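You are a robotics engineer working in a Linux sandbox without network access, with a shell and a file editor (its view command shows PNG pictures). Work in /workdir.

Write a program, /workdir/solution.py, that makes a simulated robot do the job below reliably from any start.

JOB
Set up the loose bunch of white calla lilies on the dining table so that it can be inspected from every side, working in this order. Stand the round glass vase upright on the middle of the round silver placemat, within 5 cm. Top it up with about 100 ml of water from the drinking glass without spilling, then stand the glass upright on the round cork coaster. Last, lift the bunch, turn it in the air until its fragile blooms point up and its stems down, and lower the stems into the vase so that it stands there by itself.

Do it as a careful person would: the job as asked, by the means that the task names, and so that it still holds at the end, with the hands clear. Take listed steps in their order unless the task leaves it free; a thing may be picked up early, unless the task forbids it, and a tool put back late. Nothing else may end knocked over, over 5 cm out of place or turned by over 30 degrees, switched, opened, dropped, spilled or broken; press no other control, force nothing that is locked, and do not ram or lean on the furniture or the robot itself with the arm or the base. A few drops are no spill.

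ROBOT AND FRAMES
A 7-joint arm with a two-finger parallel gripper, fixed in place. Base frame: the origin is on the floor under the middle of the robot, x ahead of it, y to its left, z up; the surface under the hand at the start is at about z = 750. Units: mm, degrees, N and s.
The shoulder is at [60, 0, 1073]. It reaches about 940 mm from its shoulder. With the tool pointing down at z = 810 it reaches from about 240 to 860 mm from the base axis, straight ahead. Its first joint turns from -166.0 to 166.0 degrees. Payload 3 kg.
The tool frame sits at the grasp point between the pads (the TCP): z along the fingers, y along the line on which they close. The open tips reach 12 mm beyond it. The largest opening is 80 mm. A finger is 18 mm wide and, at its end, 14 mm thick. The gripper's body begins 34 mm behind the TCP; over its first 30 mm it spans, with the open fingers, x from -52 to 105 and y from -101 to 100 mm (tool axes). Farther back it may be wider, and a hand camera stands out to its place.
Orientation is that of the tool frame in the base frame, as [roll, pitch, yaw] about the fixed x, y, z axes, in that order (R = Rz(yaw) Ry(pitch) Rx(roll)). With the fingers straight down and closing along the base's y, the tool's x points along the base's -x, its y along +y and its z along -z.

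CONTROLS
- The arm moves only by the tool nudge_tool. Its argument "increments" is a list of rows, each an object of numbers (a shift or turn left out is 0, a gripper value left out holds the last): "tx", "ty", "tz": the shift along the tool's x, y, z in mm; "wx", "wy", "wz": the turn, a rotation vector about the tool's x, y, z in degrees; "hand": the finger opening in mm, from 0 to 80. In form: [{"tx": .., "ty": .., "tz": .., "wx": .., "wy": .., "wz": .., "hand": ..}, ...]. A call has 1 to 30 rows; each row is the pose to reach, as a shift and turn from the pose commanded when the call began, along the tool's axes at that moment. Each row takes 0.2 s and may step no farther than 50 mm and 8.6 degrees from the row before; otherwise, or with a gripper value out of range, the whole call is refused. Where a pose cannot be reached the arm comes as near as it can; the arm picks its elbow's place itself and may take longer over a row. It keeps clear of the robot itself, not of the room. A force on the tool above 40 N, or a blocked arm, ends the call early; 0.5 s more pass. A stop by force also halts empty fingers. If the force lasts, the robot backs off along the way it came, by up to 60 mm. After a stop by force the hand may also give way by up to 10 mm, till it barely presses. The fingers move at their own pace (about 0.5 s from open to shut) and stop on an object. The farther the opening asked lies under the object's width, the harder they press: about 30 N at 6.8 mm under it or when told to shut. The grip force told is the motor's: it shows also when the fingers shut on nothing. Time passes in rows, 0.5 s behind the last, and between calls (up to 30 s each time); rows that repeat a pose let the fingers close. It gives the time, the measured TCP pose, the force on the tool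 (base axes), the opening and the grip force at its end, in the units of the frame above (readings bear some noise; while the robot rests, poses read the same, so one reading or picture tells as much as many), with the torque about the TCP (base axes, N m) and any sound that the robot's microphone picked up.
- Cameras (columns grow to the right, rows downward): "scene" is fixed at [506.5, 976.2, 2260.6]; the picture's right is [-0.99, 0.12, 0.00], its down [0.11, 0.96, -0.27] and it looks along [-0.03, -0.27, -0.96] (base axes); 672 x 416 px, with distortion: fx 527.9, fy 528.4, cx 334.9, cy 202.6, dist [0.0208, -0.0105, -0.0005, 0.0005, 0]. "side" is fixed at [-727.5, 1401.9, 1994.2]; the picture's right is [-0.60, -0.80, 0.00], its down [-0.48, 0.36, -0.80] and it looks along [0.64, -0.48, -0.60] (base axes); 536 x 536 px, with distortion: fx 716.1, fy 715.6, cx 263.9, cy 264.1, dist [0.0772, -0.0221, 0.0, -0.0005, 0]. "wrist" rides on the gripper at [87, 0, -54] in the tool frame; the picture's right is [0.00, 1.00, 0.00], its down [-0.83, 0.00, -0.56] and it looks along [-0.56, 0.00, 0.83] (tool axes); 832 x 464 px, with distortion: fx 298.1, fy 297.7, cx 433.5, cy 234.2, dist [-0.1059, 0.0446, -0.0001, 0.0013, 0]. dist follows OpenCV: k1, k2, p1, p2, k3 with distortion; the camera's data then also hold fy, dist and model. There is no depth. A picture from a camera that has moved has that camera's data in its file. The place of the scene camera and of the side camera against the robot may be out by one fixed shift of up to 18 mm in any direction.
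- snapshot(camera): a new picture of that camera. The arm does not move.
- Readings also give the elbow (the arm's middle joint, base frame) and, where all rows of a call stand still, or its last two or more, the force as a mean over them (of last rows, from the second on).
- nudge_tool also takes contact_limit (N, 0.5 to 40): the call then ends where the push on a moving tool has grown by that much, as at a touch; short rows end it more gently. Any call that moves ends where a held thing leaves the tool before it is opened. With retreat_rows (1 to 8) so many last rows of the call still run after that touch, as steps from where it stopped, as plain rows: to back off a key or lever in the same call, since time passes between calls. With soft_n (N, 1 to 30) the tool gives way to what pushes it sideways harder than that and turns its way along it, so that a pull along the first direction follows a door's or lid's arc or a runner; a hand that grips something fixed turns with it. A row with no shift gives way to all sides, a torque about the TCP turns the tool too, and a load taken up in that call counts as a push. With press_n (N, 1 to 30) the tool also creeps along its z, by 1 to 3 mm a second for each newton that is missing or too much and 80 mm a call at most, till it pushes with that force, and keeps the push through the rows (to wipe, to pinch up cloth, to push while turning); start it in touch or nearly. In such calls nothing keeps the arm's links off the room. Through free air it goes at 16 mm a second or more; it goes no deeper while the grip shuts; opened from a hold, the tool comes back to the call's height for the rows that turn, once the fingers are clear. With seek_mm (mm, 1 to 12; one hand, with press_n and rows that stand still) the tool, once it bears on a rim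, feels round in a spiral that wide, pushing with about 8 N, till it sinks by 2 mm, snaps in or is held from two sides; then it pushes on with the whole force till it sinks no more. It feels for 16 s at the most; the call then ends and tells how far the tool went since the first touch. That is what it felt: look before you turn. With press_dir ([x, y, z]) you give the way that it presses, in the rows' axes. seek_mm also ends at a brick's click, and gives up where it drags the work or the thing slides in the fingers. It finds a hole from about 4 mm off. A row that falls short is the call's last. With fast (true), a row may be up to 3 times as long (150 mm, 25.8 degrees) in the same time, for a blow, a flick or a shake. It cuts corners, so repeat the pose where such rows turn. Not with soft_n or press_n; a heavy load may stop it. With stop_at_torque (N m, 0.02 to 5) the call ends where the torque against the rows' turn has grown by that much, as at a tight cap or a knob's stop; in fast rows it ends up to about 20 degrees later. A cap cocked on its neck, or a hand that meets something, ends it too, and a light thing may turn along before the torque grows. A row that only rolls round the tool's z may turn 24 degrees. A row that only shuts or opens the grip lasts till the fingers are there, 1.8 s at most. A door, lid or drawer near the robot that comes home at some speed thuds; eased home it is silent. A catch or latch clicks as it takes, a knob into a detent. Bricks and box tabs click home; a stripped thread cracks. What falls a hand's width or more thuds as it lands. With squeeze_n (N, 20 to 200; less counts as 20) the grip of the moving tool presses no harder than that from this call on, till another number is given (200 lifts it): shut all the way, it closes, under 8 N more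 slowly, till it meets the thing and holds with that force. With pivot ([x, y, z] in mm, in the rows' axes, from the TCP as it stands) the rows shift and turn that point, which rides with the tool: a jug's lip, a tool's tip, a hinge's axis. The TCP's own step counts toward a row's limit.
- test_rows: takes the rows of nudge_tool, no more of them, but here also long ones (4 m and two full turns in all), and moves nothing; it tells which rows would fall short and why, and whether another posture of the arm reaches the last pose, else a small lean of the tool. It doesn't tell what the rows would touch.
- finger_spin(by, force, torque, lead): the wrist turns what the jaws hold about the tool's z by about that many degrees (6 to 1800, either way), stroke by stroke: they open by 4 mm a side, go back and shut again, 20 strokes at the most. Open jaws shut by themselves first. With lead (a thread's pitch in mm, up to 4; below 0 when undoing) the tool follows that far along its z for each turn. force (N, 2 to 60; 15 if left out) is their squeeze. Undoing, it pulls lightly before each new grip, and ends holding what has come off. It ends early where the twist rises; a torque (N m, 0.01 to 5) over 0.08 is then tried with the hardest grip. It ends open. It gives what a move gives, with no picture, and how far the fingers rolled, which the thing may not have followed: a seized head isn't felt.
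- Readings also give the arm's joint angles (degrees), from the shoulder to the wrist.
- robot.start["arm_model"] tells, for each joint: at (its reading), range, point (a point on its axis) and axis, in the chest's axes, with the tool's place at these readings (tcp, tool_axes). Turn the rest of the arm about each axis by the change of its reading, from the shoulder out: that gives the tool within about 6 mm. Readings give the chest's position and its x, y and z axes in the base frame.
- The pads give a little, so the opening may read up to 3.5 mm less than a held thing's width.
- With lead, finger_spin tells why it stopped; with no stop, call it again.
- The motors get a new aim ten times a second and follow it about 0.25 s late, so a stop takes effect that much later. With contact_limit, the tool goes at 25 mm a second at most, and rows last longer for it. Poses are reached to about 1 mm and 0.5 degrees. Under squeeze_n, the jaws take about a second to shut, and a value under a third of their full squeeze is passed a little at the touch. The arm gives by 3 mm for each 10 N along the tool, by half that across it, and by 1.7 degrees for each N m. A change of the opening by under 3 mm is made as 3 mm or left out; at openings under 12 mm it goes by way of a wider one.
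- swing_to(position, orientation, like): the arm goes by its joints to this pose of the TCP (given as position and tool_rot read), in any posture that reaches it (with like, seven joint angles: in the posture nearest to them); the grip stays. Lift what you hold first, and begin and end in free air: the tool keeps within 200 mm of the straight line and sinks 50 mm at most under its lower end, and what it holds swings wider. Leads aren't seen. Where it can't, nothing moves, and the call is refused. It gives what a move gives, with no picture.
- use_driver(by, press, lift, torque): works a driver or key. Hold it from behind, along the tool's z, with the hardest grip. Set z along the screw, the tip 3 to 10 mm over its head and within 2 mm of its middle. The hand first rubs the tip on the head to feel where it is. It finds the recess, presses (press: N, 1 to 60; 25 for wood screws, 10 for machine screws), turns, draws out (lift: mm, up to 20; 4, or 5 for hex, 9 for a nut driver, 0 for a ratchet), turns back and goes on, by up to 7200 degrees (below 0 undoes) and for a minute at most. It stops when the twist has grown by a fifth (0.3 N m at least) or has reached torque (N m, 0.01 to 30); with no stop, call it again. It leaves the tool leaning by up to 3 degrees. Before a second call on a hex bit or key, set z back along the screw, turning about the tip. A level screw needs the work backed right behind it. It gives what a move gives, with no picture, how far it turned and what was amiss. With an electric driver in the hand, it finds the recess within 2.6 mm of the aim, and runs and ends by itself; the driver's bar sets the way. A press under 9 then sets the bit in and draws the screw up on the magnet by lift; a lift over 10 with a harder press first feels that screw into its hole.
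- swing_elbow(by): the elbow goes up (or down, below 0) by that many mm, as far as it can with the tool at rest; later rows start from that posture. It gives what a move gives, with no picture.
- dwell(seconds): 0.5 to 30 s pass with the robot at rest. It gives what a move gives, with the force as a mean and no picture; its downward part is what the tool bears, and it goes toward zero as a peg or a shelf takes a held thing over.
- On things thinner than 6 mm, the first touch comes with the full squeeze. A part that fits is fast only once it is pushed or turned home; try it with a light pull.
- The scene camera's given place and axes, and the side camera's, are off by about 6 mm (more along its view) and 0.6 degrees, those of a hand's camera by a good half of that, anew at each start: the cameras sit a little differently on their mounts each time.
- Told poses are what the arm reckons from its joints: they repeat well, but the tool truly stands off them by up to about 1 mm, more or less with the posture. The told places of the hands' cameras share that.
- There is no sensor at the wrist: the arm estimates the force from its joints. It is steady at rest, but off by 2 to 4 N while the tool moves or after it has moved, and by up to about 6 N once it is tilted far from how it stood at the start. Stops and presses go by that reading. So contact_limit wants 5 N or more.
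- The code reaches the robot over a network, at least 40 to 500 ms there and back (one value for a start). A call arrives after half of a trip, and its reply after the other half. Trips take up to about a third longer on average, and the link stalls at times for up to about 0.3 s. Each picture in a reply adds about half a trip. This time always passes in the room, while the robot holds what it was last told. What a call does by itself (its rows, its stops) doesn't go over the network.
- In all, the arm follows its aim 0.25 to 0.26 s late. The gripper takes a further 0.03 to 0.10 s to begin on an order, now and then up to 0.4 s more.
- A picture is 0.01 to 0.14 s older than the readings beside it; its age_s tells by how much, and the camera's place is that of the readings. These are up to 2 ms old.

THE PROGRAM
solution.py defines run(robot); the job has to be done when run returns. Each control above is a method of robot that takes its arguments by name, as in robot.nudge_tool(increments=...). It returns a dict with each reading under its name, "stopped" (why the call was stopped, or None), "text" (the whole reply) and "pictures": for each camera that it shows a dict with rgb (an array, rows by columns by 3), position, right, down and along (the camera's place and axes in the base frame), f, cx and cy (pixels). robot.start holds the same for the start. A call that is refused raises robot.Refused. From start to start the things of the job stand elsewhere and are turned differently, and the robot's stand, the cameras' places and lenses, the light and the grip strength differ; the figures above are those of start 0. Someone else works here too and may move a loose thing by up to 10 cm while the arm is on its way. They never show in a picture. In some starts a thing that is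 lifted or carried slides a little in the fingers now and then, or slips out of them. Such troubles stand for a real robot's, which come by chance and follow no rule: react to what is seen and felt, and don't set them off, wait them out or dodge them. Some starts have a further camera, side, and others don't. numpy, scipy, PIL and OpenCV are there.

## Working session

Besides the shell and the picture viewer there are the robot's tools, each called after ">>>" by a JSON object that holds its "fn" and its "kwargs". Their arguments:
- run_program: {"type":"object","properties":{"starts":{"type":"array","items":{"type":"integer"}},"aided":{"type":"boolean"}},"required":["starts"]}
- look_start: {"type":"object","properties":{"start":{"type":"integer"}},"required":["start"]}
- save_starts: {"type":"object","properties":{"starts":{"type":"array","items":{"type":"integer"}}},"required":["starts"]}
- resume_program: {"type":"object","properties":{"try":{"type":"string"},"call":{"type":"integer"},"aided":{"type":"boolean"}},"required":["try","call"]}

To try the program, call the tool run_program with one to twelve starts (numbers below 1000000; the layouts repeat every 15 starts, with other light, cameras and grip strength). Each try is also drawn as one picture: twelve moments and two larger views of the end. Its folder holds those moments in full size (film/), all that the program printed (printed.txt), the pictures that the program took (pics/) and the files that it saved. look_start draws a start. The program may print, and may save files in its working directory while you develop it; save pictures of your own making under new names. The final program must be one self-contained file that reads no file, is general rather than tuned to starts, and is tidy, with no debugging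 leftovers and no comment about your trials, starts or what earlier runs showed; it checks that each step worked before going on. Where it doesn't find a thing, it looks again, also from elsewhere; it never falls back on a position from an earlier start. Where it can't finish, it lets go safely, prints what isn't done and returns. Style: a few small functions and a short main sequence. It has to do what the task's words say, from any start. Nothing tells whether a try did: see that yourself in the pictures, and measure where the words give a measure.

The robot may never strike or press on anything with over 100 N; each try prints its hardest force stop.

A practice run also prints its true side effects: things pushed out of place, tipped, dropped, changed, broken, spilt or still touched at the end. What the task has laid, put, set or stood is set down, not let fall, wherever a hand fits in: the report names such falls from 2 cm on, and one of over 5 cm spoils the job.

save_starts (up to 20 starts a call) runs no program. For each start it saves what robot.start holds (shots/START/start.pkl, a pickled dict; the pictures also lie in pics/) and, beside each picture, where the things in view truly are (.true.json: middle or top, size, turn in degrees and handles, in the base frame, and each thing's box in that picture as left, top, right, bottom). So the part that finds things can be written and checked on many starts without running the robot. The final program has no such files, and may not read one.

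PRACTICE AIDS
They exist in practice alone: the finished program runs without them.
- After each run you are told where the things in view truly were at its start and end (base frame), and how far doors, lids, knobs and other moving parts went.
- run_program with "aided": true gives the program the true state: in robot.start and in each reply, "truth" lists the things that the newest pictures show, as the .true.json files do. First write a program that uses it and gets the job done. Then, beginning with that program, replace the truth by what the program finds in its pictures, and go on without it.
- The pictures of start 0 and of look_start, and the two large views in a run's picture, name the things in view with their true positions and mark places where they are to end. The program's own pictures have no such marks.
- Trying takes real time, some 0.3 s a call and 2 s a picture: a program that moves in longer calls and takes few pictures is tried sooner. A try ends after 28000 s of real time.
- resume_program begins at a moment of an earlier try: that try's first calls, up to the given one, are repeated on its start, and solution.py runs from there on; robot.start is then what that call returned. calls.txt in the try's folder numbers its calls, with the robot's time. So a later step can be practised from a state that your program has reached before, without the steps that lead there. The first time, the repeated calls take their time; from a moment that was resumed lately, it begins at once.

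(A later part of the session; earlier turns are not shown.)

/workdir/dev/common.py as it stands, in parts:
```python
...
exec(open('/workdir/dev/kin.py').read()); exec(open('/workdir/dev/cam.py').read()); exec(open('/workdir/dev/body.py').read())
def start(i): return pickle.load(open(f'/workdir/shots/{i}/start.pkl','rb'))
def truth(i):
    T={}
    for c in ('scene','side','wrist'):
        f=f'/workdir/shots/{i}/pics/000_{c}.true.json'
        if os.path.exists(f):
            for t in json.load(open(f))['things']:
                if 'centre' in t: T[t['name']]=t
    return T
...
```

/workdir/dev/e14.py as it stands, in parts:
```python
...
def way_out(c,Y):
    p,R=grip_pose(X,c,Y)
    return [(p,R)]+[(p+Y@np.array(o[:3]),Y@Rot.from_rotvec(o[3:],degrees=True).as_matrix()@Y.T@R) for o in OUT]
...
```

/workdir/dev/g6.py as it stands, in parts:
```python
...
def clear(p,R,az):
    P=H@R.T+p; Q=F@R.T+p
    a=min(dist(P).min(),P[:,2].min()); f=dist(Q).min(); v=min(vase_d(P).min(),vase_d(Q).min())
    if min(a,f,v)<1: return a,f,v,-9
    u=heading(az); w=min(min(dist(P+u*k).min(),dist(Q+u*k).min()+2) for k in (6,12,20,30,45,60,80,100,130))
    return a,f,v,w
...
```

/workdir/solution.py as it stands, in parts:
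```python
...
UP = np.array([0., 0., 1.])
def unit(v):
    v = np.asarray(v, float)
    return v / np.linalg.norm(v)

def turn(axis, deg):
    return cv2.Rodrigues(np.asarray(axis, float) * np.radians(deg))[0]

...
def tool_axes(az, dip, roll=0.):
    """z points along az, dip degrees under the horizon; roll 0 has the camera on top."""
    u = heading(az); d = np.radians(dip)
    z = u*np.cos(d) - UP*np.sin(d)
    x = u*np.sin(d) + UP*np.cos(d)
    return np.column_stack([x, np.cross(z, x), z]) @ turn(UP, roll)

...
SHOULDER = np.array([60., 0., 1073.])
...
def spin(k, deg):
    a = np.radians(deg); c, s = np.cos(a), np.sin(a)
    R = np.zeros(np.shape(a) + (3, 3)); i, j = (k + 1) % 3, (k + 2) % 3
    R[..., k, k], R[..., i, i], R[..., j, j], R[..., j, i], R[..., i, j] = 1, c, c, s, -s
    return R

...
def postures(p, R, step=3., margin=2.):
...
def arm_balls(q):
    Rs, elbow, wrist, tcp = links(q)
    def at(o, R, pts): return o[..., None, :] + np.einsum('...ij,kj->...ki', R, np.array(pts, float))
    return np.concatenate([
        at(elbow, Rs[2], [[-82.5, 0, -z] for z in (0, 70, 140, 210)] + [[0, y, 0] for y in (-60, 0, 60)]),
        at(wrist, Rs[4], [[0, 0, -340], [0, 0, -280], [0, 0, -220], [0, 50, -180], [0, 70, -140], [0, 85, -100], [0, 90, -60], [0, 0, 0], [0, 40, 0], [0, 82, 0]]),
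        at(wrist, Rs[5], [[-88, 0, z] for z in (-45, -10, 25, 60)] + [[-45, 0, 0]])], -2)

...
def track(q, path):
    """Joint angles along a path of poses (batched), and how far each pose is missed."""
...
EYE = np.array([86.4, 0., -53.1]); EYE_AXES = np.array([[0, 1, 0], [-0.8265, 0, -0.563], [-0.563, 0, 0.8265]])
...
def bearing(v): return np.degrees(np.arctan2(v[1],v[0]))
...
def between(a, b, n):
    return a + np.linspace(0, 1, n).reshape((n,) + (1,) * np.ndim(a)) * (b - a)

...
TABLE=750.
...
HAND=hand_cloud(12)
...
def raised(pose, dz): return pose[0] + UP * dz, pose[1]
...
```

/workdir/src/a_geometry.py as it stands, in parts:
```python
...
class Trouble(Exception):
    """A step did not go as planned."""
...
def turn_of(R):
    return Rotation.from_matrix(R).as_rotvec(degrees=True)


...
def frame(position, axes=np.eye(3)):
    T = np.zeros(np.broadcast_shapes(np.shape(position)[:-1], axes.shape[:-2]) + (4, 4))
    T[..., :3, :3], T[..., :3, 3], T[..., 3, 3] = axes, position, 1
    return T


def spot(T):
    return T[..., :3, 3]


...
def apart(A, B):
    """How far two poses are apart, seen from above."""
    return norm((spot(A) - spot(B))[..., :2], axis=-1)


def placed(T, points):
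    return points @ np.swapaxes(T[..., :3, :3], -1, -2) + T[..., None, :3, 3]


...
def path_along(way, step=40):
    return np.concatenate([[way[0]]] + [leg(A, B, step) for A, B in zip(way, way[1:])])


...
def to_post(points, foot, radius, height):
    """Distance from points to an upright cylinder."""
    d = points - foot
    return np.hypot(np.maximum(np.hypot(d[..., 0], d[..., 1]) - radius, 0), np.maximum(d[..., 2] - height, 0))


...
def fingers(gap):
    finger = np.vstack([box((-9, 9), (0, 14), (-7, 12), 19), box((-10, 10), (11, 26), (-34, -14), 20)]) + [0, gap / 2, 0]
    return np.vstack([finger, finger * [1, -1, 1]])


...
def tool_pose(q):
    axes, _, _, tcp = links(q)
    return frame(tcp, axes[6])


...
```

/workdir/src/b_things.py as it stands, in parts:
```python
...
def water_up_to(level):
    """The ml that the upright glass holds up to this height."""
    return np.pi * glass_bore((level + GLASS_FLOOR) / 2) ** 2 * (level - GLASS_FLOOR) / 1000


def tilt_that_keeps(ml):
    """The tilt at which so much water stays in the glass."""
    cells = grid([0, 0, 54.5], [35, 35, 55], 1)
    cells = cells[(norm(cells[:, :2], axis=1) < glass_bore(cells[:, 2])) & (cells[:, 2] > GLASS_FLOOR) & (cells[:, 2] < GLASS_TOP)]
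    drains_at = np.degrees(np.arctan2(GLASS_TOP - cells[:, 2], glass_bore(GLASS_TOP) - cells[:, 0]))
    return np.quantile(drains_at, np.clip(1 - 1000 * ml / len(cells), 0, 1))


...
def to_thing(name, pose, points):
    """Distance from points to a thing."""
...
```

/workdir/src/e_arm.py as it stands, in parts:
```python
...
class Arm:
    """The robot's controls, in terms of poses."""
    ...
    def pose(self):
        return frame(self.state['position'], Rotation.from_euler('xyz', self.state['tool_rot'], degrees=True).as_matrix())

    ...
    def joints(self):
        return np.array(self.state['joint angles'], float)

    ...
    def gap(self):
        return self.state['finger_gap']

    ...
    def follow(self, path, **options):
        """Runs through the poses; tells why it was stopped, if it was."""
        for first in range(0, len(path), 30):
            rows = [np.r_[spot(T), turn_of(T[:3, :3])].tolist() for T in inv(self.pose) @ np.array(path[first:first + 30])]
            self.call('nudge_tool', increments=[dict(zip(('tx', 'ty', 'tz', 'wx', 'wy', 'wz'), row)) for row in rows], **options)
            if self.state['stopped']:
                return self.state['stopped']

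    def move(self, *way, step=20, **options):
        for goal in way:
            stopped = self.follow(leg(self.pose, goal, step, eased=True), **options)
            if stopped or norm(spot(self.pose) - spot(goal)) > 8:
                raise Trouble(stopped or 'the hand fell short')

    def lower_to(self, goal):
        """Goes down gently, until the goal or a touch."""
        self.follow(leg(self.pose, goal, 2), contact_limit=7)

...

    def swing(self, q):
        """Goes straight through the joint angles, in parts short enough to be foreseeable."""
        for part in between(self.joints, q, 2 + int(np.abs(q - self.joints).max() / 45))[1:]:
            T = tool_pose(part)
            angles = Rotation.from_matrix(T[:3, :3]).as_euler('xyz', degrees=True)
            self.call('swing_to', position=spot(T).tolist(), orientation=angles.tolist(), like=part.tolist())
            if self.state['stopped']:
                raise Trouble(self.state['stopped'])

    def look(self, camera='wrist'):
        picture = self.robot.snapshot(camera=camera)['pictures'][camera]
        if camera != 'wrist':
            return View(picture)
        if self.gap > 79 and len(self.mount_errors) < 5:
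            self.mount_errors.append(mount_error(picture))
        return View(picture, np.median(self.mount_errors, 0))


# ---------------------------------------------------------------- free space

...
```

```bash
cd /workdir; python3 - <<'EOF'
s=open('src/e_arm.py').read()
i=s.index('# ---------------------------------------------------------------- free space')
open('src/e_arm.py','w').write(s[:i].rstrip()+'\n')
EOF
cat > src/f_room.py <<'EOF'


# ---------------------------------------------------------------- free space

def together(*clearances):
    """A little under the least of several clearances, so that each of them counts."""
    return sum(np.maximum(c, 0.01) ** -2 for c in clearances) ** -0.5


class Room:
    """Where the things are, and how much room a movement has among them."""

    def __init__(self, ahead, things=(), clutter=()):
        self.ahead, self.things, self.clutter = unit(ahead * [1, 1, 0]), dict(things), list(clutter)

    def __getitem__(self, name):
        return self.things[name]

    def but(self, **things):
        """The room with things at other poses, or with None gone."""
        return Room(self.ahead, {**self.things, **things}, self.clutter)

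    def free(self, points, radii=0., spare=()):
        """The room round balls at these points. Clutter, whose shape is a guess, never quite bars the way."""
        distances = [to_post(points, MAST, 30, 2000), 360 + (points - SHOULDER) @ self.ahead]
        distances += [to_thing(name, pose, points) for name, pose in self.things.items()
                      if name in OUTLINES and name not in spare and pose is not None]
        if 'bunch' not in self.things:
            distances.append(points[..., 2] - TABLE - 310)
        room = np.min(distances, 0) - radii
        for to_clutter in self.clutter:
            guess = to_clutter(points) - radii
            room = np.minimum(room, np.maximum(guess, 6 + guess / 60))
        return room

    def for_arm(self, q):
        """In each posture, the arm's room to things, to the table, to itself and to its joints' ends."""
        balls = arm_balls(q)
        return np.array([self.free(balls, RADII).min(-1), (balls[..., 2] - TABLE - RADII).min(-1),
                         (to_post(balls[..., 9:, :], SHOULDER, 105, 80) - RADII[9:]).min(-1),
                         4 * np.minimum(q - LOWEST, HIGHEST - q).min(-1)])

    def for_hand(self, poses, shape, spare=()):
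        points = placed(poses, shape)
        return np.minimum(self.free(points, spare=spare), to_post(points, SHOULDER, 105, 80)).min(-1)

    def in_the_air(self, q):
        poses, shape = tool_pose(q), np.vstack([HAND, fingers(80)])
        return np.min([*self.for_arm(q), self.for_hand(poses, shape), placed(poses, shape)[..., 2].min(-1) - TABLE], 0)

    def rate(self, starts, way, spare=(), load=None):
        """For each starting posture, the clearance along a way of the tool, and the posture at its end.

        The hand may come near the things in spare; load is the name of what it holds and its grip on that.
        """
        path, shape = path_along(way), np.vstack([HAND, fingers(50)])
        if load:
            name, grip = load
            shape, spare = np.vstack([shape, placed(inv(grip), OUTLINES[name])]), (*spare, name)
        clearances = [self.for_hand(path, shape, spare).min()]
        if clearances[0] <= 0 or not len(starts):
            return np.zeros(len(starts)), starts
        q, miss = track(starts, path)
        clearances += list((self.but(**{name: None}) if load else self).for_arm(q).min(-1))
        if load:
            balls = placed(grip @ inv(path), arm_balls(q))
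            clearances.append((to_thing(name, np.eye(4), balls) - RADII).min((1, 2)))
        return np.where(miss < 3, together(*clearances), 0), q[:, -1]


def route(room, start, goal):
    """Postures by which the arm gets to the goal through free air, the higher the less room there is; or None."""
    def high(q, share):
        return q + share * np.array([0, -10 - q[1], 0, 90 - q[3], 0, 0, 0])

    needed = min(35, room.in_the_air(np.array([start, goal])).min() - 4)
    shares = (0.3, 0.6, 1)
    for detour in [[], *([high((start + goal) / 2, s)] for s in shares), *([high(start, s), high(goal, s)] for s in shares)]:
        stops = [start, *detour, goal]
        if room.in_the_air(np.vstack([between(a, b, 25) for a, b in zip(stops, stops[1:])])).min() > needed:
            return stops[1:]


def travel(arm, room, options):
    """Takes the arm to the best of the options (clearance, posture, plan) that it can get to; gives the plan."""
    def merit(option):
        return np.log(min(option[0], 40)) - np.abs(option[1] - arm.joints).max() / 900

    for _, q, plan in sorted((option for option in options if option[0] > 2.5), key=merit, reverse=True)[:30]:
        stops = route(room, arm.joints, q)
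        if stops:
            for stop in stops:
                arm.swing(stop)
            return plan
    raise Trouble('there is no clear way')


def ways_in(room, name, way_out, most=6):
    """The best postures for a grip on a thing: their clearances, the postures at the grip and those above."""
    starts = postures(way_out[0], 3)
    clearances, above = room.rate(starts, way_out, spare=[name])
    chosen = []
    for k in np.argsort(-clearances):
        if clearances[k] > 2.5 and len(chosen) < most and all(np.abs(starts[k] - starts[j]).max() > 20 for j in chosen):
            chosen.append(k)
    return clearances[chosen], starts[chosen], above[chosen]


def carries(start, goal):
    """Level ways for a thing between two poses: the straight one, then ever wider ones."""
    halfway = frame((spot(start) + spot(goal)) / 2, turn(turn_of(goal[:3, :3] @ start[:3, :3].T) / 2) @ start[:3, :3])
    aside = np.cross(UP, unit(spot(goal) - spot(start)))
    return [[start, goal]] + [[start, frame(aside * by) @ halfway, goal] for by in (-70, 70, -140, 140, -210, 210)]


def best_carry(room, name, start, goal, grip):
    """The way on which a thing and the hand have the most room, if the straight one has little."""
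    shape, others = np.vstack([placed(grip, HAND), OUTLINES[name]]), room.but(**{name: None})
    best = None
    for way in carries(start, goal):
        clearance = others.for_hand(path_along(way), shape).min()
        if best is None or clearance > best[0] + 5:
            best = clearance, way
        if best[0] > 15:
            break
    return best[1]


def facing(pose, az):
    return frame(spot(pose), spin(2, az))


def outward(pose):
    """The pose turned away from the shoulder."""
    return facing(pose, bearing(spot(pose) - SHOULDER))
EOF
cat > src/g_look.py <<'EOF'


# ---------------------------------------------------------------- looking

def look_down_on(arm, room, targets, earlier=()):
    """Takes a wrist picture of these points from above, from another place than the earlier views."""
    rng = np.random.default_rng(len(earlier) + int(arm.state['time']))
    around = np.r_[bearing(targets.mean(0) - SHOULDER), 0, 0, 100, 0, 90, -40]
    q = np.vstack([arm.joints + rng.normal(size=(30000, 7)) * [25, 25, 10, 25, 25, 30, 50],
                   around + rng.normal(size=(60000, 7)) * [20, 35, 10, 35, 20, 35, 90]])
    q = q[((q > LOWEST + 10) & (q < HIGHEST - 10)).all(1)]
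    eyes = tool_pose(q) @ EYE
    seen = (targets - spot(eyes)[:, None]) @ eyes[:, :3, :3]
    x, y = np.moveaxis(seen[..., :2] / np.maximum(seen[..., 2:], 1), -1, 0)
    unseen = np.maximum(np.abs(x) - 0.9, 0) + np.maximum(np.abs(y + 0.2) - 0.25, 0)
    rays = spot(eyes)[:, None] - targets
    cost = (norm(rays, axis=-1) + 0.5 * norm(rays[..., :2], axis=-1) + 1000 * unseen).mean(1)
    cost += 0.7 * np.abs(q - arm.joints).max(1) + 4 * np.maximum(TABLE + 370 - spot(eyes)[:, 2], 0)
    for view in earlier:
        cost += 3 * np.maximum(170 - apart(eyes, view.pose), 0)
    for k in np.argsort(cost)[:400]:
        sight = between(spot(eyes[k]), targets + 130 * UP, 12)
        if room.in_the_air(q[k]) > 40 and (room.things.get('bunch') is None or cost[k] and True):
            stops = route(room, arm.joints, q[k])
            if stops:
                for stop in stops:
                    arm.swing(stop)
                return arm.look()
    raise Trouble('there is no place to look from')
EOF
cat > src/h_steps.py <<'EOF'


# ---------------------------------------------------------------- the vase

VASE_ENTRY_GAP, LOW_CARRY = 45, 14


def plan_vase(room):
    """Ways to take the vase from inside, with the fingers as steep as the reach allows, and to carry it to the mat."""
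    start, goal = outward(room['vase']), raised(outward(room['mat']), MAT_TOP)
    for dip, rolls in ((90, range(0, 360, 30)), (78, (0, 180)), (68, (0, 180))):
        options = []
        for roll in rolls:
            grip = frame(UP * (VASE_TOP - 4), tool_axes(0, dip, roll))
            coming, at_grip, above = ways_in(room, 'vase', [start @ grip, raised(start @ grip, 170)], most=3)
            carry = best_carry(room, 'vase', raised(start, LOW_CARRY), raised(goal, LOW_CARRY), grip)
            going, _ = room.rate(at_grip, [T @ grip for T in [*carry, goal, raised(goal, 170)]], load=('vase', grip))
            options += [(c, q, (grip, carry)) for c, q in zip(together(coming, going), above)]
        if any(option[0] > 8 for option in options):
            break
    return options


def stand_vase_on_mat(arm, room):
    grip, carry = travel(arm, room, plan_vase(room))
    arm.grip(VASE_ENTRY_GAP)
    arm.way_back = [raised(outward(room['vase']) @ grip, 170)]
    for height in (90, 35):
        arm.move(raised(outward(room['vase']) @ grip, height))
        check(arm, room, 'vase')
    arm.move(outward(room['vase']) @ grip, step=5, contact_limit=8)
    arm.grip(80)
    for pose in carry:
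        if not 66 < arm.gap < 76:
            raise Trouble('the vase is not on the fingers')
        arm.move(pose @ grip, step=10)
    arm.lower_to(raised(carry[-1] @ grip, -LOW_CARRY - 2))
    arm.grip(VASE_ENTRY_GAP)
    room.things['vase'] = raised(room['mat'], MAT_TOP)
    arm.move(raised(arm.pose, 170))


# ---------------------------------------------------------------- the glass

GLASS_GRIP = frame([-5, 0, 56], tool_axes(0, 12))
LIP = np.array([GLASS_RADIUS, 0, GLASS_TOP])


def glass_way_out(glass):
    return [glass @ frame([-back, 0, up]) @ GLASS_GRIP for back, up in ((0, 0), (55, 11), (75, 75), (75, 220))]


def pouring(vase, tilt):
    """The glass's pose at a tilt toward the vase's x axis; from 24 degrees on its lip is over the mouth."""
    lip = [-18 - 3.5 * max(24 - tilt, 0), 0, VASE_TOP + 13 + 36 / np.tan(np.radians(max(tilt, 24)))]
    return vase @ frame(lip, spin(1, tilt)) @ frame(-LIP)


def beside(vase):
    """Where the glass waits, just off the mat, before and after it pours."""
    pose = pouring(vase, 0)
    pose[2, 3] = TABLE + MAT_TOP + LOW_CARRY
    return pose


def plan_set_down(room, q, start):
    """The best way (clearance, poses) for the glass from start to just above the coaster."""
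    best = 0, None
    for az in bearing(start[:3, 0]) + np.array(sorted(range(-135, 136, 15), key=abs)):
        goal = raised(facing(room['coaster'], az), COASTER_TOP)
        carry = best_carry(room, 'glass', start, raised(goal, LOW_CARRY - 4), GLASS_GRIP)
        going, there = room.rate(q[None], [T @ GLASS_GRIP for T in carry], load=('glass', GLASS_GRIP))
        leaving, _ = room.but(glass=goal).rate(there[going > best[0]], glass_way_out(goal), spare=['glass'])
        if len(leaving) and together(going, leaving)[0] > best[0] + 1:
            best = together(going, leaving)[0], carry
    return best


def plan_glass(room):
    """Ways to take the glass from the side, to pour away from the hand and to go on to the coaster."""
    load, grips, pours = ('glass', GLASS_GRIP), [], []
    for az in range(0, 360, 15):
        coming, at_grip, above = ways_in(room, 'glass', glass_way_out(facing(room['glass'], az)))
        if len(coming):
            grips.append((az, coming, at_grip, above))
    for az, coming, at_grip, above in sorted(grips, key=lambda grip: -grip[1].max())[:8]:
        for pour_az in range(az - 120, az + 121, 20):
            vase = facing(room['vase'], pour_az)
            carry = best_carry(room, 'glass', raised(facing(room['glass'], az), LOW_CARRY + 2), beside(vase), GLASS_GRIP)
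            going, there = room.rate(at_grip, [T @ GLASS_GRIP for T in carry], load=load)
            tilts = [beside(vase)] + [pouring(vase, tilt) for tilt in (0, 24, 55, 85)]
            tilting, _ = room.rate(there, [T @ GLASS_GRIP for T in tilts], spare=['vase'], load=load) if going.any() else (going, None)
            clearances = together(coming, going, tilting)
            k = clearances.argmax()
            pours.append((clearances[k], above[k], there[k], (az, pour_az, carry)))
    return [(together(clearance, plan_set_down(room, there, plan[2][-1])[0]), above, plan)
            for clearance, above, there, plan in sorted(pours, key=lambda pour: -pour[0])[:5]]


def holds_glass(arm):
    if not 61 < arm.gap < 73:
        raise Trouble('the glass is not in the fingers')


def take_glass(arm, room):
    """Grips the glass; gives the direction to pour in and the way to the vase."""
    arm.grip(80)
    az, pour_az, carry = travel(arm, room, plan_glass(room))
    for k in (3, 2, 1):
        way = glass_way_out(facing(room['glass'], az))
        arm.move(way[k])
        arm.way_back = way[k:]
        check(arm, room, 'glass')
    way = glass_way_out(facing(room['glass'], az))
    arm.move(way[0], step=5, contact_limit=8)
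    arm.way_back = way[1:]
    arm.grip(0)
    holds_glass(arm)
    return pour_az, carry


def pour(arm, vase, grip, keep_ml, now_ml):
    """Tilts the glass over the vase until keep_ml are left in it, and rights it again."""
    first, last = tilt_that_keeps(now_ml) - 6, tilt_that_keeps(keep_ml)
    arm.move(pouring(vase, 0) @ grip, step=10)
    for tilts in (np.arange(2, first, 2), np.r_[np.arange(first, last, 1), [last] * 15], np.r_[np.arange(last, 0, -2.5), 0]):
        stopped = arm.follow([pouring(vase, tilt) @ grip for tilt in tilts])
        if stopped:
            raise Trouble(stopped)
        arm.look()
    arm.move(beside(vase) @ grip, step=10)


def top_up_vase(arm, room):
    pour_az, carry = take_glass(arm, room)
    now_ml = water_up_to(water_level(arm.look(), arm.pose @ inv(GLASS_GRIP)))
    grip = GLASS_GRIP
    for pose in carry:
        arm.move(pose @ grip, step=10)
    holds_glass(arm)
    check(arm, room, 'vase')
    pour(arm, facing(room['vase'], pour_az), grip, now_ml - POUR_ML, now_ml)
    arm.look()
    _, carry = plan_set_down(room, arm.joints, arm.pose @ inv(grip))
    for pose in carry[1:]:
        arm.move(pose @ grip, step=10)
    holds_glass(arm)
    arm.look()
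    arm.lower_to(raised(arm.pose, -LOW_CARRY))
    arm.grip(80)
    room.things['glass'] = arm.pose @ inv(grip)
    for pose in glass_way_out(room['glass'])[1:]:
        arm.move(pose, step=10)
        arm.look()


# ---------------------------------------------------------------- the bunch

STEM_GAP = 26
# Grips along one outer stem, above the height of the vase's rim: the hand's side, dip and roll, and the TCP.
# Then the way out from under the blooms, as shifts and turns in the bunch's axes.
STEM_GRIPS = [
    ([11, -19, 29], [56, 52, 135], [[20, 3, 1, -3, -5, -3], [50, 10, 6, -4, -11, -4], [91, 16, 13, -6, -17, -4], [188, -10, 59, -4, -23, -12]]),
    ([92, -13, -166], [-20, 57, 135], [[-1, 25, 2, 7, -2, 0], [-2, 51, 5, 14, -4, 0], [-2, 86, 4, 20, -9, 2], [-2, 148, 4, 30, -12, 2]]),
    ([92, -19, 14], [-20, 57, 135], [[0, 22, -7, 5, 1, 0], [0, 45, -14, 9, 2, 0], [-1, 91, -17, 14, 3, 7], [-2, 162, -17, 18, 4, 8]]),
    ([52, -12, 178], [53, 49, 134], [[15, 22, 1, 6, -5, 0], [30, 45, 1, 13, -10, 1], [48, 71, 1, 17, -11, 1], [62, 128, 2, 19, -11, -1]])]
OVER_THE_RIM = VASE_TOP + 25


def stem_ways():
    """For each grip the tool's poses in the bunch's frame, from the grip outward."""
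    for (side, dip, roll), tcp, steps in STEM_GRIPS:
        axes = tool_axes(side + 180, dip, roll)
        way = [frame(np.add(tcp, step[:3]), turn(step[3:]) @ axes) for step in [[0] * 6] + steps]
        yield np.array(way + [raised(way[-1], 200)])


def plan_bunch(room):
    """Ways to take the bunch by a stem and to seat it in the vase, turned so that its blooms are clear."""
    options, bunch = [], room['bunch']
    for way in stem_ways():
        coming, at_grip, above = ways_in(room, 'bunch', bunch @ way)
        for az in range(0, 360, 10) if len(coming) else ():
            goal = raised(facing(room['vase'], az), VASE_FLOOR)
            carry = [bunch, raised(bunch, OVER_THE_RIM), raised(goal, OVER_THE_RIM - VASE_FLOOR), goal]
            going, there = room.rate(at_grip, carry @ way[0], spare=['vase'], load=('bunch', way[0]))
            leaving = room.but(bunch=goal).rate(there, goal @ way, spare=['bunch'])[0] if going.max() > 1 else going
            options += [(c, q, (way, az)) for c, q in zip(together(coming, going, leaving) * 1.5, above)]
    return options


def holds_stem(arm):
    if not 8 < arm.gap < 16:
        raise Trouble('the stem is not in the fingers')


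def set_bunch_in_vase(arm, room):
    way, az = travel(arm, room, plan_bunch(room))
    arm.grip(STEM_GAP)
    for k in (5, 4, 3, 2, 1):
        arm.move(room['bunch'] @ way[k], step=20 if k > 2 else 6)
        arm.way_back = room['bunch'] @ way[k:]
        check(arm, room, 'bunch')
    arm.move(room['bunch'] @ way[0], step=3)
    arm.way_back = room['bunch'] @ way[1:]
    arm.grip(0)
    holds_stem(arm)
    arm.look()
    arm.move(raised(arm.pose, 20), step=3)
    arm.look()
    arm.move(raised(room['bunch'] @ way[0], OVER_THE_RIM), step=8)
    holds_stem(arm)
    goal = raised(facing(room['vase'], az), VASE_FLOOR)
    arm.move(raised(goal, OVER_THE_RIM - VASE_FLOOR) @ way[0], step=10)
    holds_stem(arm)
    arm.look()
    arm.move(raised(goal, 60) @ way[0], step=5)
    arm.look()
    arm.lower_to(raised(goal, -2) @ way[0])
    arm.grip(STEM_GAP)
    room.things['bunch'] = goal
    arm.look()
    arm.move(*(goal @ way[1:]), step=8)
EOF
cat > src/z_aided.py <<'EOF'


import pickle, time, traceback
NAMES = {'mat': 'round placemat', 'coaster': 'cork coaster', 'vase': 'glass vase', 'glass': 'drinking glass', 'bunch': 'calla lily bunch'}
LOG, TRUTH = [], {}
def note_truth(truth):
    for t in truth or ():
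        for k, n in NAMES.items():
            if t['name'] == n and 'centre' in t: TRUTH[k] = t
def true_pose(name):
    t = TRUTH[name]; T = frame(np.r_[t['centre'][:2], TABLE if name != 'vase' else t['foot_top_z'][0]], spin(2, t['yaw']))
    return T @ frame([13, -1, 0]) if name == 'bunch' else T
class Spy:
    def __init__(self, robot):
        self.r, self.start, self.Refused, self.last, self.tag = robot, robot.start, robot.Refused, robot.start, ''
        note_truth(robot.start.get('truth'))
    def __getattr__(self, name):
        def call(**kw):
            reply = getattr(self.r, name)(**kw); old = dict(TRUTH); note_truth(reply.get('truth'))
            if name == 'snapshot':
                LOG.append(dict(camera=kw['camera'], tag=self.tag, truth=dict(TRUTH), q=self.last['joint angles'], p=self.last['position'], rot=self.last['tool_rot'], gap=self.last['finger_gap'], time=self.last['time']))
            else:
                self.last = reply
                if reply['stopped'] and 'as much as was asked' not in reply['stopped']: print('  STOP', self.tag, reply['time'], reply['stopped'][:90])
                if name == 'swing_to' and np.abs(np.subtract(reply['joint angles'], kw['like'])).max() > 6: print('  swing off', np.subtract(reply['joint angles'], kw['like']).round())
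            for k in old:
                d = np.subtract(TRUTH[k]['centre'], old[k]['centre'])
                if k != self.tag and norm(d) > 3: print('  MOVED', k, d, 'in', self.tag, 't', self.last['time'], 'tcp', np.round(self.last['position']), 'from', old[k]['centre'], 'yaw', old[k]['yaw'], TRUTH[k]['yaw'])
            return reply
        return call
def check(arm, room, name):
    arm.look(); T = true_pose(name)
    if apart(T, room[name]) > 20:
        print('  MOVED', name, spot(T) - spot(room[name]), 'yaw', TRUTH[name]['yaw'], 't', arm.state['time'], 'tcp', spot(arm.pose).round()); raise Trouble('moved')
    room.things[name] = T
def water_level(view, glass): return 56.
def find(arm, room, *names):
    views = []
    for k in range(2):
        views.append(look_down_on(arm, room, np.array([spot(true_pose(n)) for n in names]) + 50 * UP, views)); arm.look('scene')
        room.things.update({n: true_pose(n) for n in NAMES})
def fake_clutter(room):
    W = lambda x, y: spot(room['mat']) + spin(2, TRUTH['mat']['yaw'] + 90) @ np.array([x - 616, y - 484, 0])
    posts = [(W(-40, 310), 35, 70), (W(-270, 370), 90, 220), (W(800, 690), 70, 250), (W(840, 800), 70, 250), (W(900, 680), 70, 250)]
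    room.clutter = [lambda P: np.min([to_post(P, *p) for p in posts], 0)]
def run(robot):
    warnings.simplefilter('ignore')
    robot = Spy(robot); arm = Arm(robot); arm.look(); arm.look('scene')
    room = Room(spot(true_pose('vase')) - SHOULDER)
    try:
        find(arm, room, 'vase', 'glass', 'coaster', 'mat'); fake_clutter(room)
        for step, name, names in ((stand_vase_on_mat, 'vase', ()), (top_up_vase, 'glass', ('glass', 'coaster')), (set_bunch_in_vase, 'bunch', ('bunch', 'vase'))):
            robot.tag = name
            for attempt in range(2):
                try:
                    arm.way_back = []
                    if names or attempt: find(arm, room, *(names or (name, 'mat')))
                    t = time.process_time(); step(arm, room); t2 = TRUTH[name]
                    print(name, 'done t', arm.state['time'], 'cpu %.0f' % (time.process_time() - t), t2['centre'], 'tilt', t2['tilt']); break
                except Trouble as trouble:
                    print('TROUBLE', name, trouble, arm.state['time'], arm.gap, TRUTH[name]['centre'], TRUTH[name]['tilt'])
                    if str(trouble) != 'moved': arm.look(); return
                    arm.move(*arm.way_back)
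        robot.tag = 'end'; look_down_on(arm, room, spot(room['vase'])[None] + 50 * UP); arm.look('scene')
    finally:
        pickle.dump(LOG, open('log.pkl', 'wb'))
EOF
cat > dev/fake.py <<'EOF'
import sys,json,pickle,os,numpy as np,time
src=open('/workdir/solution.py').read(); exec(src)
os.chdir('/tmp')
class Fake:
    class Refused(Exception): pass
    def __init__(s,i):
        s.start=pickle.load(open(f'/workdir/shots/{i}/start.pkl','rb')); s.q=np.array(s.start['joint angles']); s.gap=80; s.t=0; s.calls=0; s.pics=0
        T={}
        for c in ('scene','side','wrist'):
            for t in json.load(open(f'/workdir/shots/{i}/pics/000_{c}.true.json'))['things']:
                if 'centre' in t: T[t['name']]=t
        s.T=T; s.start['truth']=list(T.values()); s.cmd=tool_pose(s.q); s.held=None
    def reply(s):
        T=tool_pose(s.q); s.calls+=1
        if s.held:
            n,g=s.held; P=T@g; t=dict(s.T[NAMES[n]]); 
            if n=='bunch': P=P@frame([-13,1,0])
            t.update(centre=[*spot(P)[:2].round(),t['centre'][2]],yaw=round(bearing(P[:3,0]))); s.T[NAMES[n]]=t
        return {'position':spot(T),'tool_rot':Rotation.from_matrix(T[:3,:3]).as_euler('xyz',degrees=True),'joint angles':s.q,'finger_gap':s.gap,'stopped':None,'time':round(s.t),'truth':list(s.T.values())}
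    def nudge_tool(s,increments,**k):
        D=[frame([r.get(a,0) for a in('tx','ty','tz')],turn([r.get(a,0) for a in('wx','wy','wz')])) for r in increments]
        for a,b in zip([np.eye(4)]+D,D):
            d=inv(a)@b
            assert norm(spot(d))<50 and norm(turn_of(d[:3,:3]))<8.6,(spot(d),turn_of(d[:3,:3]))
        path=s.cmd@np.array(D); Q,m=track(s.q,path); s.q=Q[-1]; s.cmd=tool_pose(s.q); s.t+=.2*len(D)+.7
        if m>3: print('  MISS',m)
        if 'hand' in increments[0]:
            g=increments[0]['hand']; s.held=None; s.gap=g
            for n,w,at in (('vase',71,80),('glass',67,0),('bunch',11,0)):
                P=true_pose(n)
                if g==at and apart(P,s.cmd)<(20 if n!='bunch' else 90) and spot(s.cmd)[2]<900: s.held=n,inv(s.cmd)@P; s.gap=w
        return s.reply()
    def swing_to(s,position,orientation,like): s.q=np.array(like); s.cmd=tool_pose(s.q); s.t+=2; return s.reply()
    def snapshot(s,camera): s.pics+=1; return {'pictures':s.start['pictures']}
_travel=travel
def travel(arm,room,options):
    print('    options',len(options),'best %.1f'%max([o[0] for o in options]+[0]),end=' '); p=_travel(arm,room,options); print(arm.joints.round(),[x for x in p if np.isscalar(x)]); return p
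for i in map(int,sys.argv[1].split(',')):
    print('== start',i); TRUTH.clear(); f=Fake(i); run(f); print('calls',f.calls,'pics',f.pics,flush=True)
EOF
cat > build.sh <<'EOF'
cd /workdir; cat src/[a-y]_*.py "$@" > solution.py
EOF
sh build.sh src/z_aided.py; (python3 dev/fake.py 0,1,2,3,4,5,6 > /tmp/a.txt 2>&1 &  python3 dev/fake.py 12,7,8,9,10,11,13,14 > /tmp/b.txt 2>&1; wait); cat /tmp/a.txt /tmp/b.txt
```

```text
== start 0
Traceback (most recent call last):
  File "/workdir/dev/fake.py", line 39, in <module>
    print('== start',i); TRUTH.clear(); f=Fake(i); run(f); print('calls',f.calls,'pics',f.pics,flush=True)
                                                   ~~~^^^
  File "<string>", line 870, in run
  File "<string>", line 859, in find
  File "<string>", line 589, in look_down_on
  File "<string>", line 84, in between
ValueError: operands could not be broadcast together with shapes (12,1) (4,3) 
== start 12
Traceback (most recent call last):
  File "/workdir/dev/fake.py", line 39, in <module>
    print('== start',i); TRUTH.clear(); f=Fake(i); run(f); print('calls',f.calls,'pics',f.pics,flush=True)
                                                   ~~~^^^
  File "<string>", line 870, in run
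  File "<string>", line 859, in find
  File "<string>", line 589, in look_down_on
  File "<string>", line 84, in between
ValueError: operands could not be broadcast together with shapes (12,1) (4,3) 
```

```bash
cd /workdir; python3 - <<'EOF'
s=open('src/g_look.py').read()
i=s.index("    for k in np.argsort(cost)[:400]:")
s=s[:i]+'''    best = np.argsort(cost)[:500]
    best = best[room.in_the_air(q[best]) > 40]
    if 'bunch' in room.things:
        sights = targets + between(0 * rays[best], rays[best], 12)
        cost[best] += 400 * (to_thing('bunch', room['bunch'], sights).min(0) < 40).mean(1)
    for k in best[np.argsort(cost[best])]:
        stops = route(room, arm.joints, q[k])
        if stops:
            arm.swing(*stops)
            return arm.look()
    raise Trouble('there is no place to look from')
'''
open('src/g_look.py','w').write(s)
s=open('src/e_arm.py').read()
s=s.replace('''    def swing(self, q):
        """Goes straight through the joint angles, in parts short enough to be foreseeable."""
        for part in between(self.joints, q, 2 + int(np.abs(q - self.joints).max() / 45))[1:]:
''','''    def swing(self, *stops):
        """Goes straight through the joint angles, in parts short enough to be foreseeable."""
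        legs = zip([self.joints, *stops], stops)
        for part in np.vstack([between(a, b, 2 + int(np.abs(b - a).max() / 45))[1:] for a, b in legs]):
''')
open('src/e_arm.py','w').write(s)
s=open('src/f_room.py').read()
s=s.replace('''            for stop in stops:
                arm.swing(stop)
''','''            arm.swing(*stops)
''')
open('src/f_room.py','w').write(s)
EOF
export OMP_NUM_THREADS=1 OPENBLAS_NUM_THREADS=1; sh build.sh src/z_aided.py; (python3 dev/fake.py 0,1,2,5,7,13 > /tmp/a.txt 2>&1 &  python3 dev/fake.py 12,8,10,11,14 > /tmp/b.txt 2>&1; wait); cat /tmp/a.txt /tmp/b.txt
```

```text
== start 0
    options 36 best 35.6 [ 76.   5. -13. 120.   1.  56. -31.] []
vase done t 29 cpu 0 [np.float64(616.0), np.float64(484.0), 805.0] tilt 0
    options 5 best 12.5 [ 81.  23. -38. 113.  23. 128.   4.] [210, 110]
glass done t 109 cpu 4 [np.float64(136.0), np.float64(401.0), 805.0] tilt 0
    options 216 best 4.2 [ 21.  11.  32. 115. 122.  42.  75.] [260]
bunch done t 174 cpu 1 [np.float64(619.0), np.float64(497.0), 903.0] tilt 0
calls 70 pics 41
== start 1
    options 36 best 21.3 [ 96.  10. -28. 114.   6.  57. -64.] []
vase done t 30 cpu 0 [np.float64(566.0), np.float64(534.0), 805.0] tilt 0
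    options 5 best 12.4 [ 90.  27.   2. 103. -48. 116. -35.] [315, 375]
glass done t 100 cpu 4 [np.float64(93.0), np.float64(424.0), 805.0] tilt 0
    options 180 best 4.2 [ 11.  18.  52. 110. 128.  31.  65.] [260]
bunch done t 165 cpu 1 [np.float64(569.0), np.float64(547.0), 903.0] tilt 0
calls 68 pics 41
== start 2
    options 33 best 32.3 [-13.  41.  96. 124. -44.  68.  31.] []
vase done t 30 cpu 0 [np.float64(516.0), np.float64(484.0), 805.0] tilt 0
    options 5 best 12.3 [ 87.  44.  35.  80. -41. 141. -14.] [315, 375]
glass done t 105 cpu 4 [np.float64(120.0), np.float64(286.0), 805.0] tilt 0
    options 180 best 4.2 [ 14.   1.  46. 125. 135.  41.  69.] [260]
bunch done t 170 cpu 1 [np.float64(519.0), np.float64(497.0), 903.0] tilt 0
calls 70 pics 41
== start 5
    options 36 best 23.8 [-115.   52.  106.  133.  -52.   75. -112.] []
vase done t 36 cpu 0 [np.float64(484.0), np.float64(-466.0), 805.0] tilt 0
    options 5 best 12.0 [ -8.  17.  10. 116. -33. 120. -22.] [210, 290]
glass done t 111 cpu 4 [np.float64(341.0), np.float64(45.0), 805.0] tilt 0
    options 432 best 5.9 [ -63.   60.   31.   50.   53.   87. -110.] [110]
bunch done t 174 cpu 1 [np.float64(488.0), np.float64(-479.0), 903.0] tilt 0
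calls 73 pics 41
== start 7
    options 33 best 34.4 [-13.  41.  96. 124. -44.  68.   1.] []
vase done t 34 cpu 0 [np.float64(516.0), np.float64(484.0), 805.0] tilt 0
    options 5 best 12.3 [ 72.  33.  21.  93.  -3. 134.   9.] [270, 370]
glass done t 105 cpu 4 [np.float64(30.0), np.float64(477.0), 805.0] tilt 0
    options 180 best 4.2 [ 14.   1.  46. 125. 135.  41.  69.] [260]
bunch done t 170 cpu 1 [np.float64(519.0), np.float64(497.0), 903.0] tilt 0
calls 70 pics 41
== start 13
    options 35 best 26.3 [ 74.   1.  -6. 124.   0.  55.  -0.] []
vase done t 29 cpu 0 [np.float64(566.0), np.float64(484.0), 805.0] tilt 0
    options 5 best 12.2 [ 65.  11. -16. 127.  64. 100.  36.] [165, 105]
glass done t 108 cpu 4 [np.float64(148.0), np.float64(284.0), 805.0] tilt 0
    options 180 best 4.2 [ 32.   5.  24. 121. 128.  43.  73.] [260]
bunch done t 173 cpu 1 [np.float64(569.0), np.float64(497.0), 903.0] tilt 0
calls 70 pics 41
== start 12
    options 6 best 0.0 TROUBLE vase there is no clear way 6 80 [750.0, 160.0, 805.0] 0
calls 3 pics 7
== start 8
    options 35 best 34.9 [-14.  43.  94. 121. -46.  70.   2.] []
vase done t 32 cpu 0 [np.float64(566.0), np.float64(484.0), 805.0] tilt 0
    options 5 best 12.5 [ 82.  17.   5. 117. -37. 117. -25.] [300, 380]
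glass done t 105 cpu 4 [np.float64(79.0), np.float64(346.0), 805.0] tilt 0
    options 180 best 4.2 [ 32.   5.  24. 121. 128.  43.  73.] [260]
bunch done t 170 cpu 1 [np.float64(569.0), np.float64(497.0), 903.0] tilt 0
calls 68 pics 41
== start 10
    options 36 best 25.2 [-115.   52.  106.  133.  -52.   75. -112.] []
vase done t 36 cpu 0 [np.float64(484.0), np.float64(-466.0), 805.0] tilt 0
    options 5 best 12.2 [-35.   8.  43. 132. -41. 115. -22.] [225, 285]
glass done t 112 cpu 4 [np.float64(388.0), np.float64(12.0), 805.0] tilt 0
    options 432 best 5.9 [ -63.   60.   31.   50.   53.   87. -110.] [110]
bunch done t 175 cpu 1 [np.float64(488.0), np.float64(-479.0), 903.0] tilt 0
calls 74 pics 41
== start 11
    options 36 best 33.9 [ 53.   5.  11. 120.  -1.  56. -29.] []
vase done t 31 cpu 0 [np.float64(616.0), np.float64(484.0), 805.0] tilt 0
    options 5 best 12.5 [ 84.  12.  -3. 125. -54. 103. -35.] [315, 375]
glass done t 104 cpu 4 [np.float64(170.0), np.float64(303.0), 805.0] tilt 0
    options 216 best 4.2 [ 21.  11.  32. 115. 122.  42.  75.] [260]
bunch done t 169 cpu 1 [np.float64(619.0), np.float64(497.0), 903.0] tilt 0
calls 68 pics 41
== start 14
    options 33 best 15.8 [ 85.  -3.  -6. 130.  -0.  54.  30.] []
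vase done t 31 cpu 0 [np.float64(466.0), np.float64(484.0), 805.0] tilt 0
    options 5 best 12.2 [ 71.  20.  41. 118. -49. 120. -23.] [330, 370]
glass done t 99 cpu 3 [np.float64(29.0), np.float64(334.0), 805.0] tilt 0
    options 396 best 5.8 [  62.   60.  -31.   50.  104.  100. -112.] [210]
bunch done t 162 cpu 1 [np.float64(478.0), np.float64(490.0), 903.0] tilt 0
calls 67 pics 41
```

```bash
cd /workdir; cat > dev/t.py <<'EOF'
import sys; sys.argv=['x','']
s=open('/workdir/dev/fake.py').read(); exec(s[:s.index('for i in map(int')]); warnings.simplefilter('ignore')
f=Fake(12); note_truth(f.start['truth']); room=Room(spot(true_pose('vase'))-SHOULDER,{n:true_pose(n) for n in NAMES}); fake_clutter(room)
goal=raised(outward(room['mat']),2); r=room.but(vase=None)
def best(T):
    q=postures(T,2)
    if not len(q): return '  -  '
    c=r.for_arm(q); k=c.min(0).argmax(); return '%3.0f/%3.0f'%(c[0,k],r.for_hand(T,HAND))
for off in (0,25):
 for dip in (85,78,70,62,55):
  for roll in (0,180):
    print(off,dip,roll,[best(goal@frame([-off,0,105],tool_axes(az,dip,roll))) for az in (-60,-40,-20,0,20,40,60)])
print('pour')
for tilt in (0,24,55,80):
    print(tilt,[best(pouring(facing(goal,az),tilt)@GLASS_GRIP) for az in range(-30,121,15)])
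print('beside',[best(beside(facing(goal,az))@GLASS_GRIP) for az in range(-30,121,15)])
EOF
python3 dev/t.py
```

```text
0 85 0 ['  -  ', '  -  ', '  -  ', '  -  ', '  -  ', '  -  ', '  -  ']
0 85 180 ['  -  ', '  -  ', '  -  ', '  -  ', '  -  ', '  -  ', '  -  ']
0 78 0 ['  -  ', '  -  ', '  -  ', '  1/ 98', '  -  ', '  -  ', '  -  ']
0 78 180 ['  -  ', '  -  ', '  -  ', '  1/ 92', '  -  ', '  -  ', '  -  ']
0 70 0 ['  -  ', ' 10/ 90', ' 17/ 83', ' 20/ 96', ' 17/105', '-26/117', '  -  ']
0 70 180 ['  -  ', ' 10/ 86', ' 17/ 75', ' 20/ 92', ' 19/103', ' 14/117', '  -  ']
0 62 0 [' -3/ 98', ' 17/ 74', ' 22/ 75', ' 21/ 96', '  8/106', ' 16/120', ' 11/122']
0 62 180 [' -3/ 72', ' 17/ 70', ' 22/ 66', ' 21/ 92', ' 23/106', ' 22/118', ' 11/117']
0 55 0 ['  6/ 86', ' 18/ 63', ' 17/ 70', ' 19/ 96', ' -7/107', ' 24/119', ' 23/121']
0 55 180 ['  6/ 70', ' 18/ 58', ' 17/ 61', ' 21/ 93', ' 24/107', ' 27/112', ' 23/114']
25 85 0 ['  -  ', '  -  ', ' 14/ 97', ' 14/ 96', ' 12/ 98', '  -  ', '  -  ']
25 85 180 ['  -  ', '  -  ', ' 14/ 88', ' 14/ 92', ' 12/ 94', '  -  ', '  -  ']
25 78 0 [' 17/114', ' 28/ 96', ' 32/ 88', ' 35/ 96', ' 26/100', ' -7/114', ' 17/119']
25 78 180 [' 17/ 82', ' 28/ 91', ' 32/ 79', ' 35/ 92', ' 35/ 96', ' 30/112', ' 22/114']
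25 70 0 [' 27/104', ' 35/ 80', ' 38/ 81', ' 39/ 96', ' 18/101', ' 25/113', ' 34/108']
25 70 180 [' 27/ 76', ' 35/ 75', ' 38/ 71', ' 39/ 94', ' 40/101', ' 37/107', ' 34/102']
25 62 0 [' 29/ 88', ' 24/ 66', ' 15/ 75', ' 17/ 96', '  8/103', ' 32/103', ' 31/101']
25 62 180 [' 29/ 72', ' 24/ 61', ' 15/ 66', ' 18/ 92', ' 33/103', ' 32/ 93', ' 31/ 96']
25 55 0 [' 19/ 75', '  9/ 56', '  7/ 73', '  1/ 96', ' 20/103', ' 22/ 95', ' 25/102']
25 55 180 [' 19/ 70', '  9/ 50', '  7/ 63', '  8/ 92', ' 20/102', ' 22/ 87', ' 25/ 95']
pour
0 ['  5/  6', ' 13/  6', '  6/  3', '-48/  0', '  -  ', '-48/  0', '-35/  0', ' 13/ 15', ' 76/ 54', '  -  ', '  -  ']
24 ['  6/  6', ' 15/  6', ' 12/ 19', '  6/ 34', '-16/ 39', '-25/ 32', '-11/ 42', ' -6/ 37', ' 30/ 63', ' 77/102', '  -  ']
55 [' 30/ 35', ' 50/ 23', ' 38/ 30', ' 23/ 43', ' 12/ 63', '  5/ 59', ' 22/ 62', ' 24/ 50', ' 48/ 64', '  -  ', '  -  ']
80 ['  -  ', ' 69/ 77', ' 89/ 64', ' 97/ 70', ' 92/ 92', ' 76/108', ' 58/120', '  -  ', '  -  ', '  -  ', '  -  ']
beside ['  5/  6', ' 13/  6', '  3/ 13', '-11/ 39', '  -  ', '-43/ 32', '-29/ 37', '-14/ 40', ' 41/ 59', '  -  ', '  -  ']
```

```bash
cd /workdir; python3 - <<'EOF'
s=open('src/h_steps.py').read()
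s=s.replace('''def plan_vase(room):''','''def vase_goal(room):
    """The middle of the mat; a little short of it where that lies at the end of the arm's reach."""
    short = np.clip(apart(room['mat'], frame(SHOULDER)) - 790, 0, 28)
    return outward(room['mat']) @ frame([-short, 0, MAT_TOP])


def plan_vase(room):''')
s=s.replace("outward(room['vase']), raised(outward(room['mat']), MAT_TOP)","outward(room['vase']), vase_goal(room)").replace("most=3)","most=12)")
s=s.replace("room.things['vase'] = raised(room['mat'], MAT_TOP)","room.things['vase'] = vase_goal(room)")
s=s.replace('''def pouring(vase, tilt):
    """The glass's pose at a tilt toward the vase's x axis; from 24 degrees on its lip is over the mouth."""''','''def pouring(vase, tilt, swerve=0):
    """The glass's pose at a tilt toward the vase's x axis.

    From 24 degrees on its lip is over the mouth, and it goes round the vase by swerve degrees.
    """''')
s=s.replace("    return vase @ frame(lip, spin(1, tilt)) @ frame(-LIP)","    return facing(vase, bearing(vase[:3, 0]) + swerve * np.clip((tilt - 24) / 55, 0, 1)) @ frame(lip, spin(1, tilt)) @ frame(-LIP)")
s=s.replace('''            tilts = [beside(vase)] + [pouring(vase, tilt) for tilt in (0, 24, 55, 85)]
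            tilting, _ = room.rate(there, [T @ GLASS_GRIP for T in tilts], spare=['vase'], load=load) if going.any() else (going, None)
            clearances = together(coming, going, tilting)
            k = clearances.argmax()
            pours.append((clearances[k], above[k], there[k], (az, pour_az, carry)))
''','''            for swerve in (0, -40, 40) if going.max() > 2.5 else ():
                tilts = [beside(vase)] + [pouring(vase, tilt, swerve) for tilt in (0, 24, 45, 65, 85)]
                tilting, _ = room.rate(there, tilts @ GLASS_GRIP, spare=['vase'], load=load)
                clearances = together(coming, going, tilting)
                k = clearances.argmax()
                pours.append((clearances[k], above[k], there[k], (az, pour_az, swerve, carry)))
                if tilting[k] > 12:
                    break
''').replace("plan[2][-1]","plan[-1][-1]").replace("az, pour_az, carry = travel","az, pour_az, swerve, carry = travel").replace("return pour_az, carry","return pour_az, swerve, carry").replace("pour_az, carry = take_glass","pour_az, swerve, carry = take_glass")
s=s.replace("def pour(arm, vase, grip,","def pour(arm, vase, swerve, grip,").replace("pouring(vase, tilt) @ grip for","pouring(vase, tilt, swerve) @ grip for").replace("pour_az), grip, now_ml","pour_az), swerve, grip, now_ml").replace("range(az - 120, az + 121, 20)","range(az - 120, az + 121, 15)")
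open('src/h_steps.py','w').write(s)
EOF
export OMP_NUM_THREADS=1 OPENBLAS_NUM_THREADS=1; sh build.sh src/z_aided.py; python3 dev/fake.py 12,3
```

```text
== start 12
    options 8 best 0.0 TROUBLE vase there is no clear way 6 80 [750.0, 160.0, 805.0] 0
calls 3 pics 7
== start 3
    options 105 best 23.1 [ 76.   5. -13. 120.   1.  56. -31.] []
vase done t 29 cpu 0 [np.float64(616.0), np.float64(484.0), 805.0] tilt 0
    options 5 best 12.4 [ 91.  20.   1. 112. -46. 113. -32.] [315, 375, 0]
glass done t 100 cpu 5 [np.float64(107.0), np.float64(312.0), 805.0] tilt 0
    options 216 best 4.2 [ 21.  11.  32. 115. 122.  42.  75.] [260]
bunch done t 165 cpu 1 [np.float64(619.0), np.float64(497.0), 903.0] tilt 0
calls 68 pics 41
```

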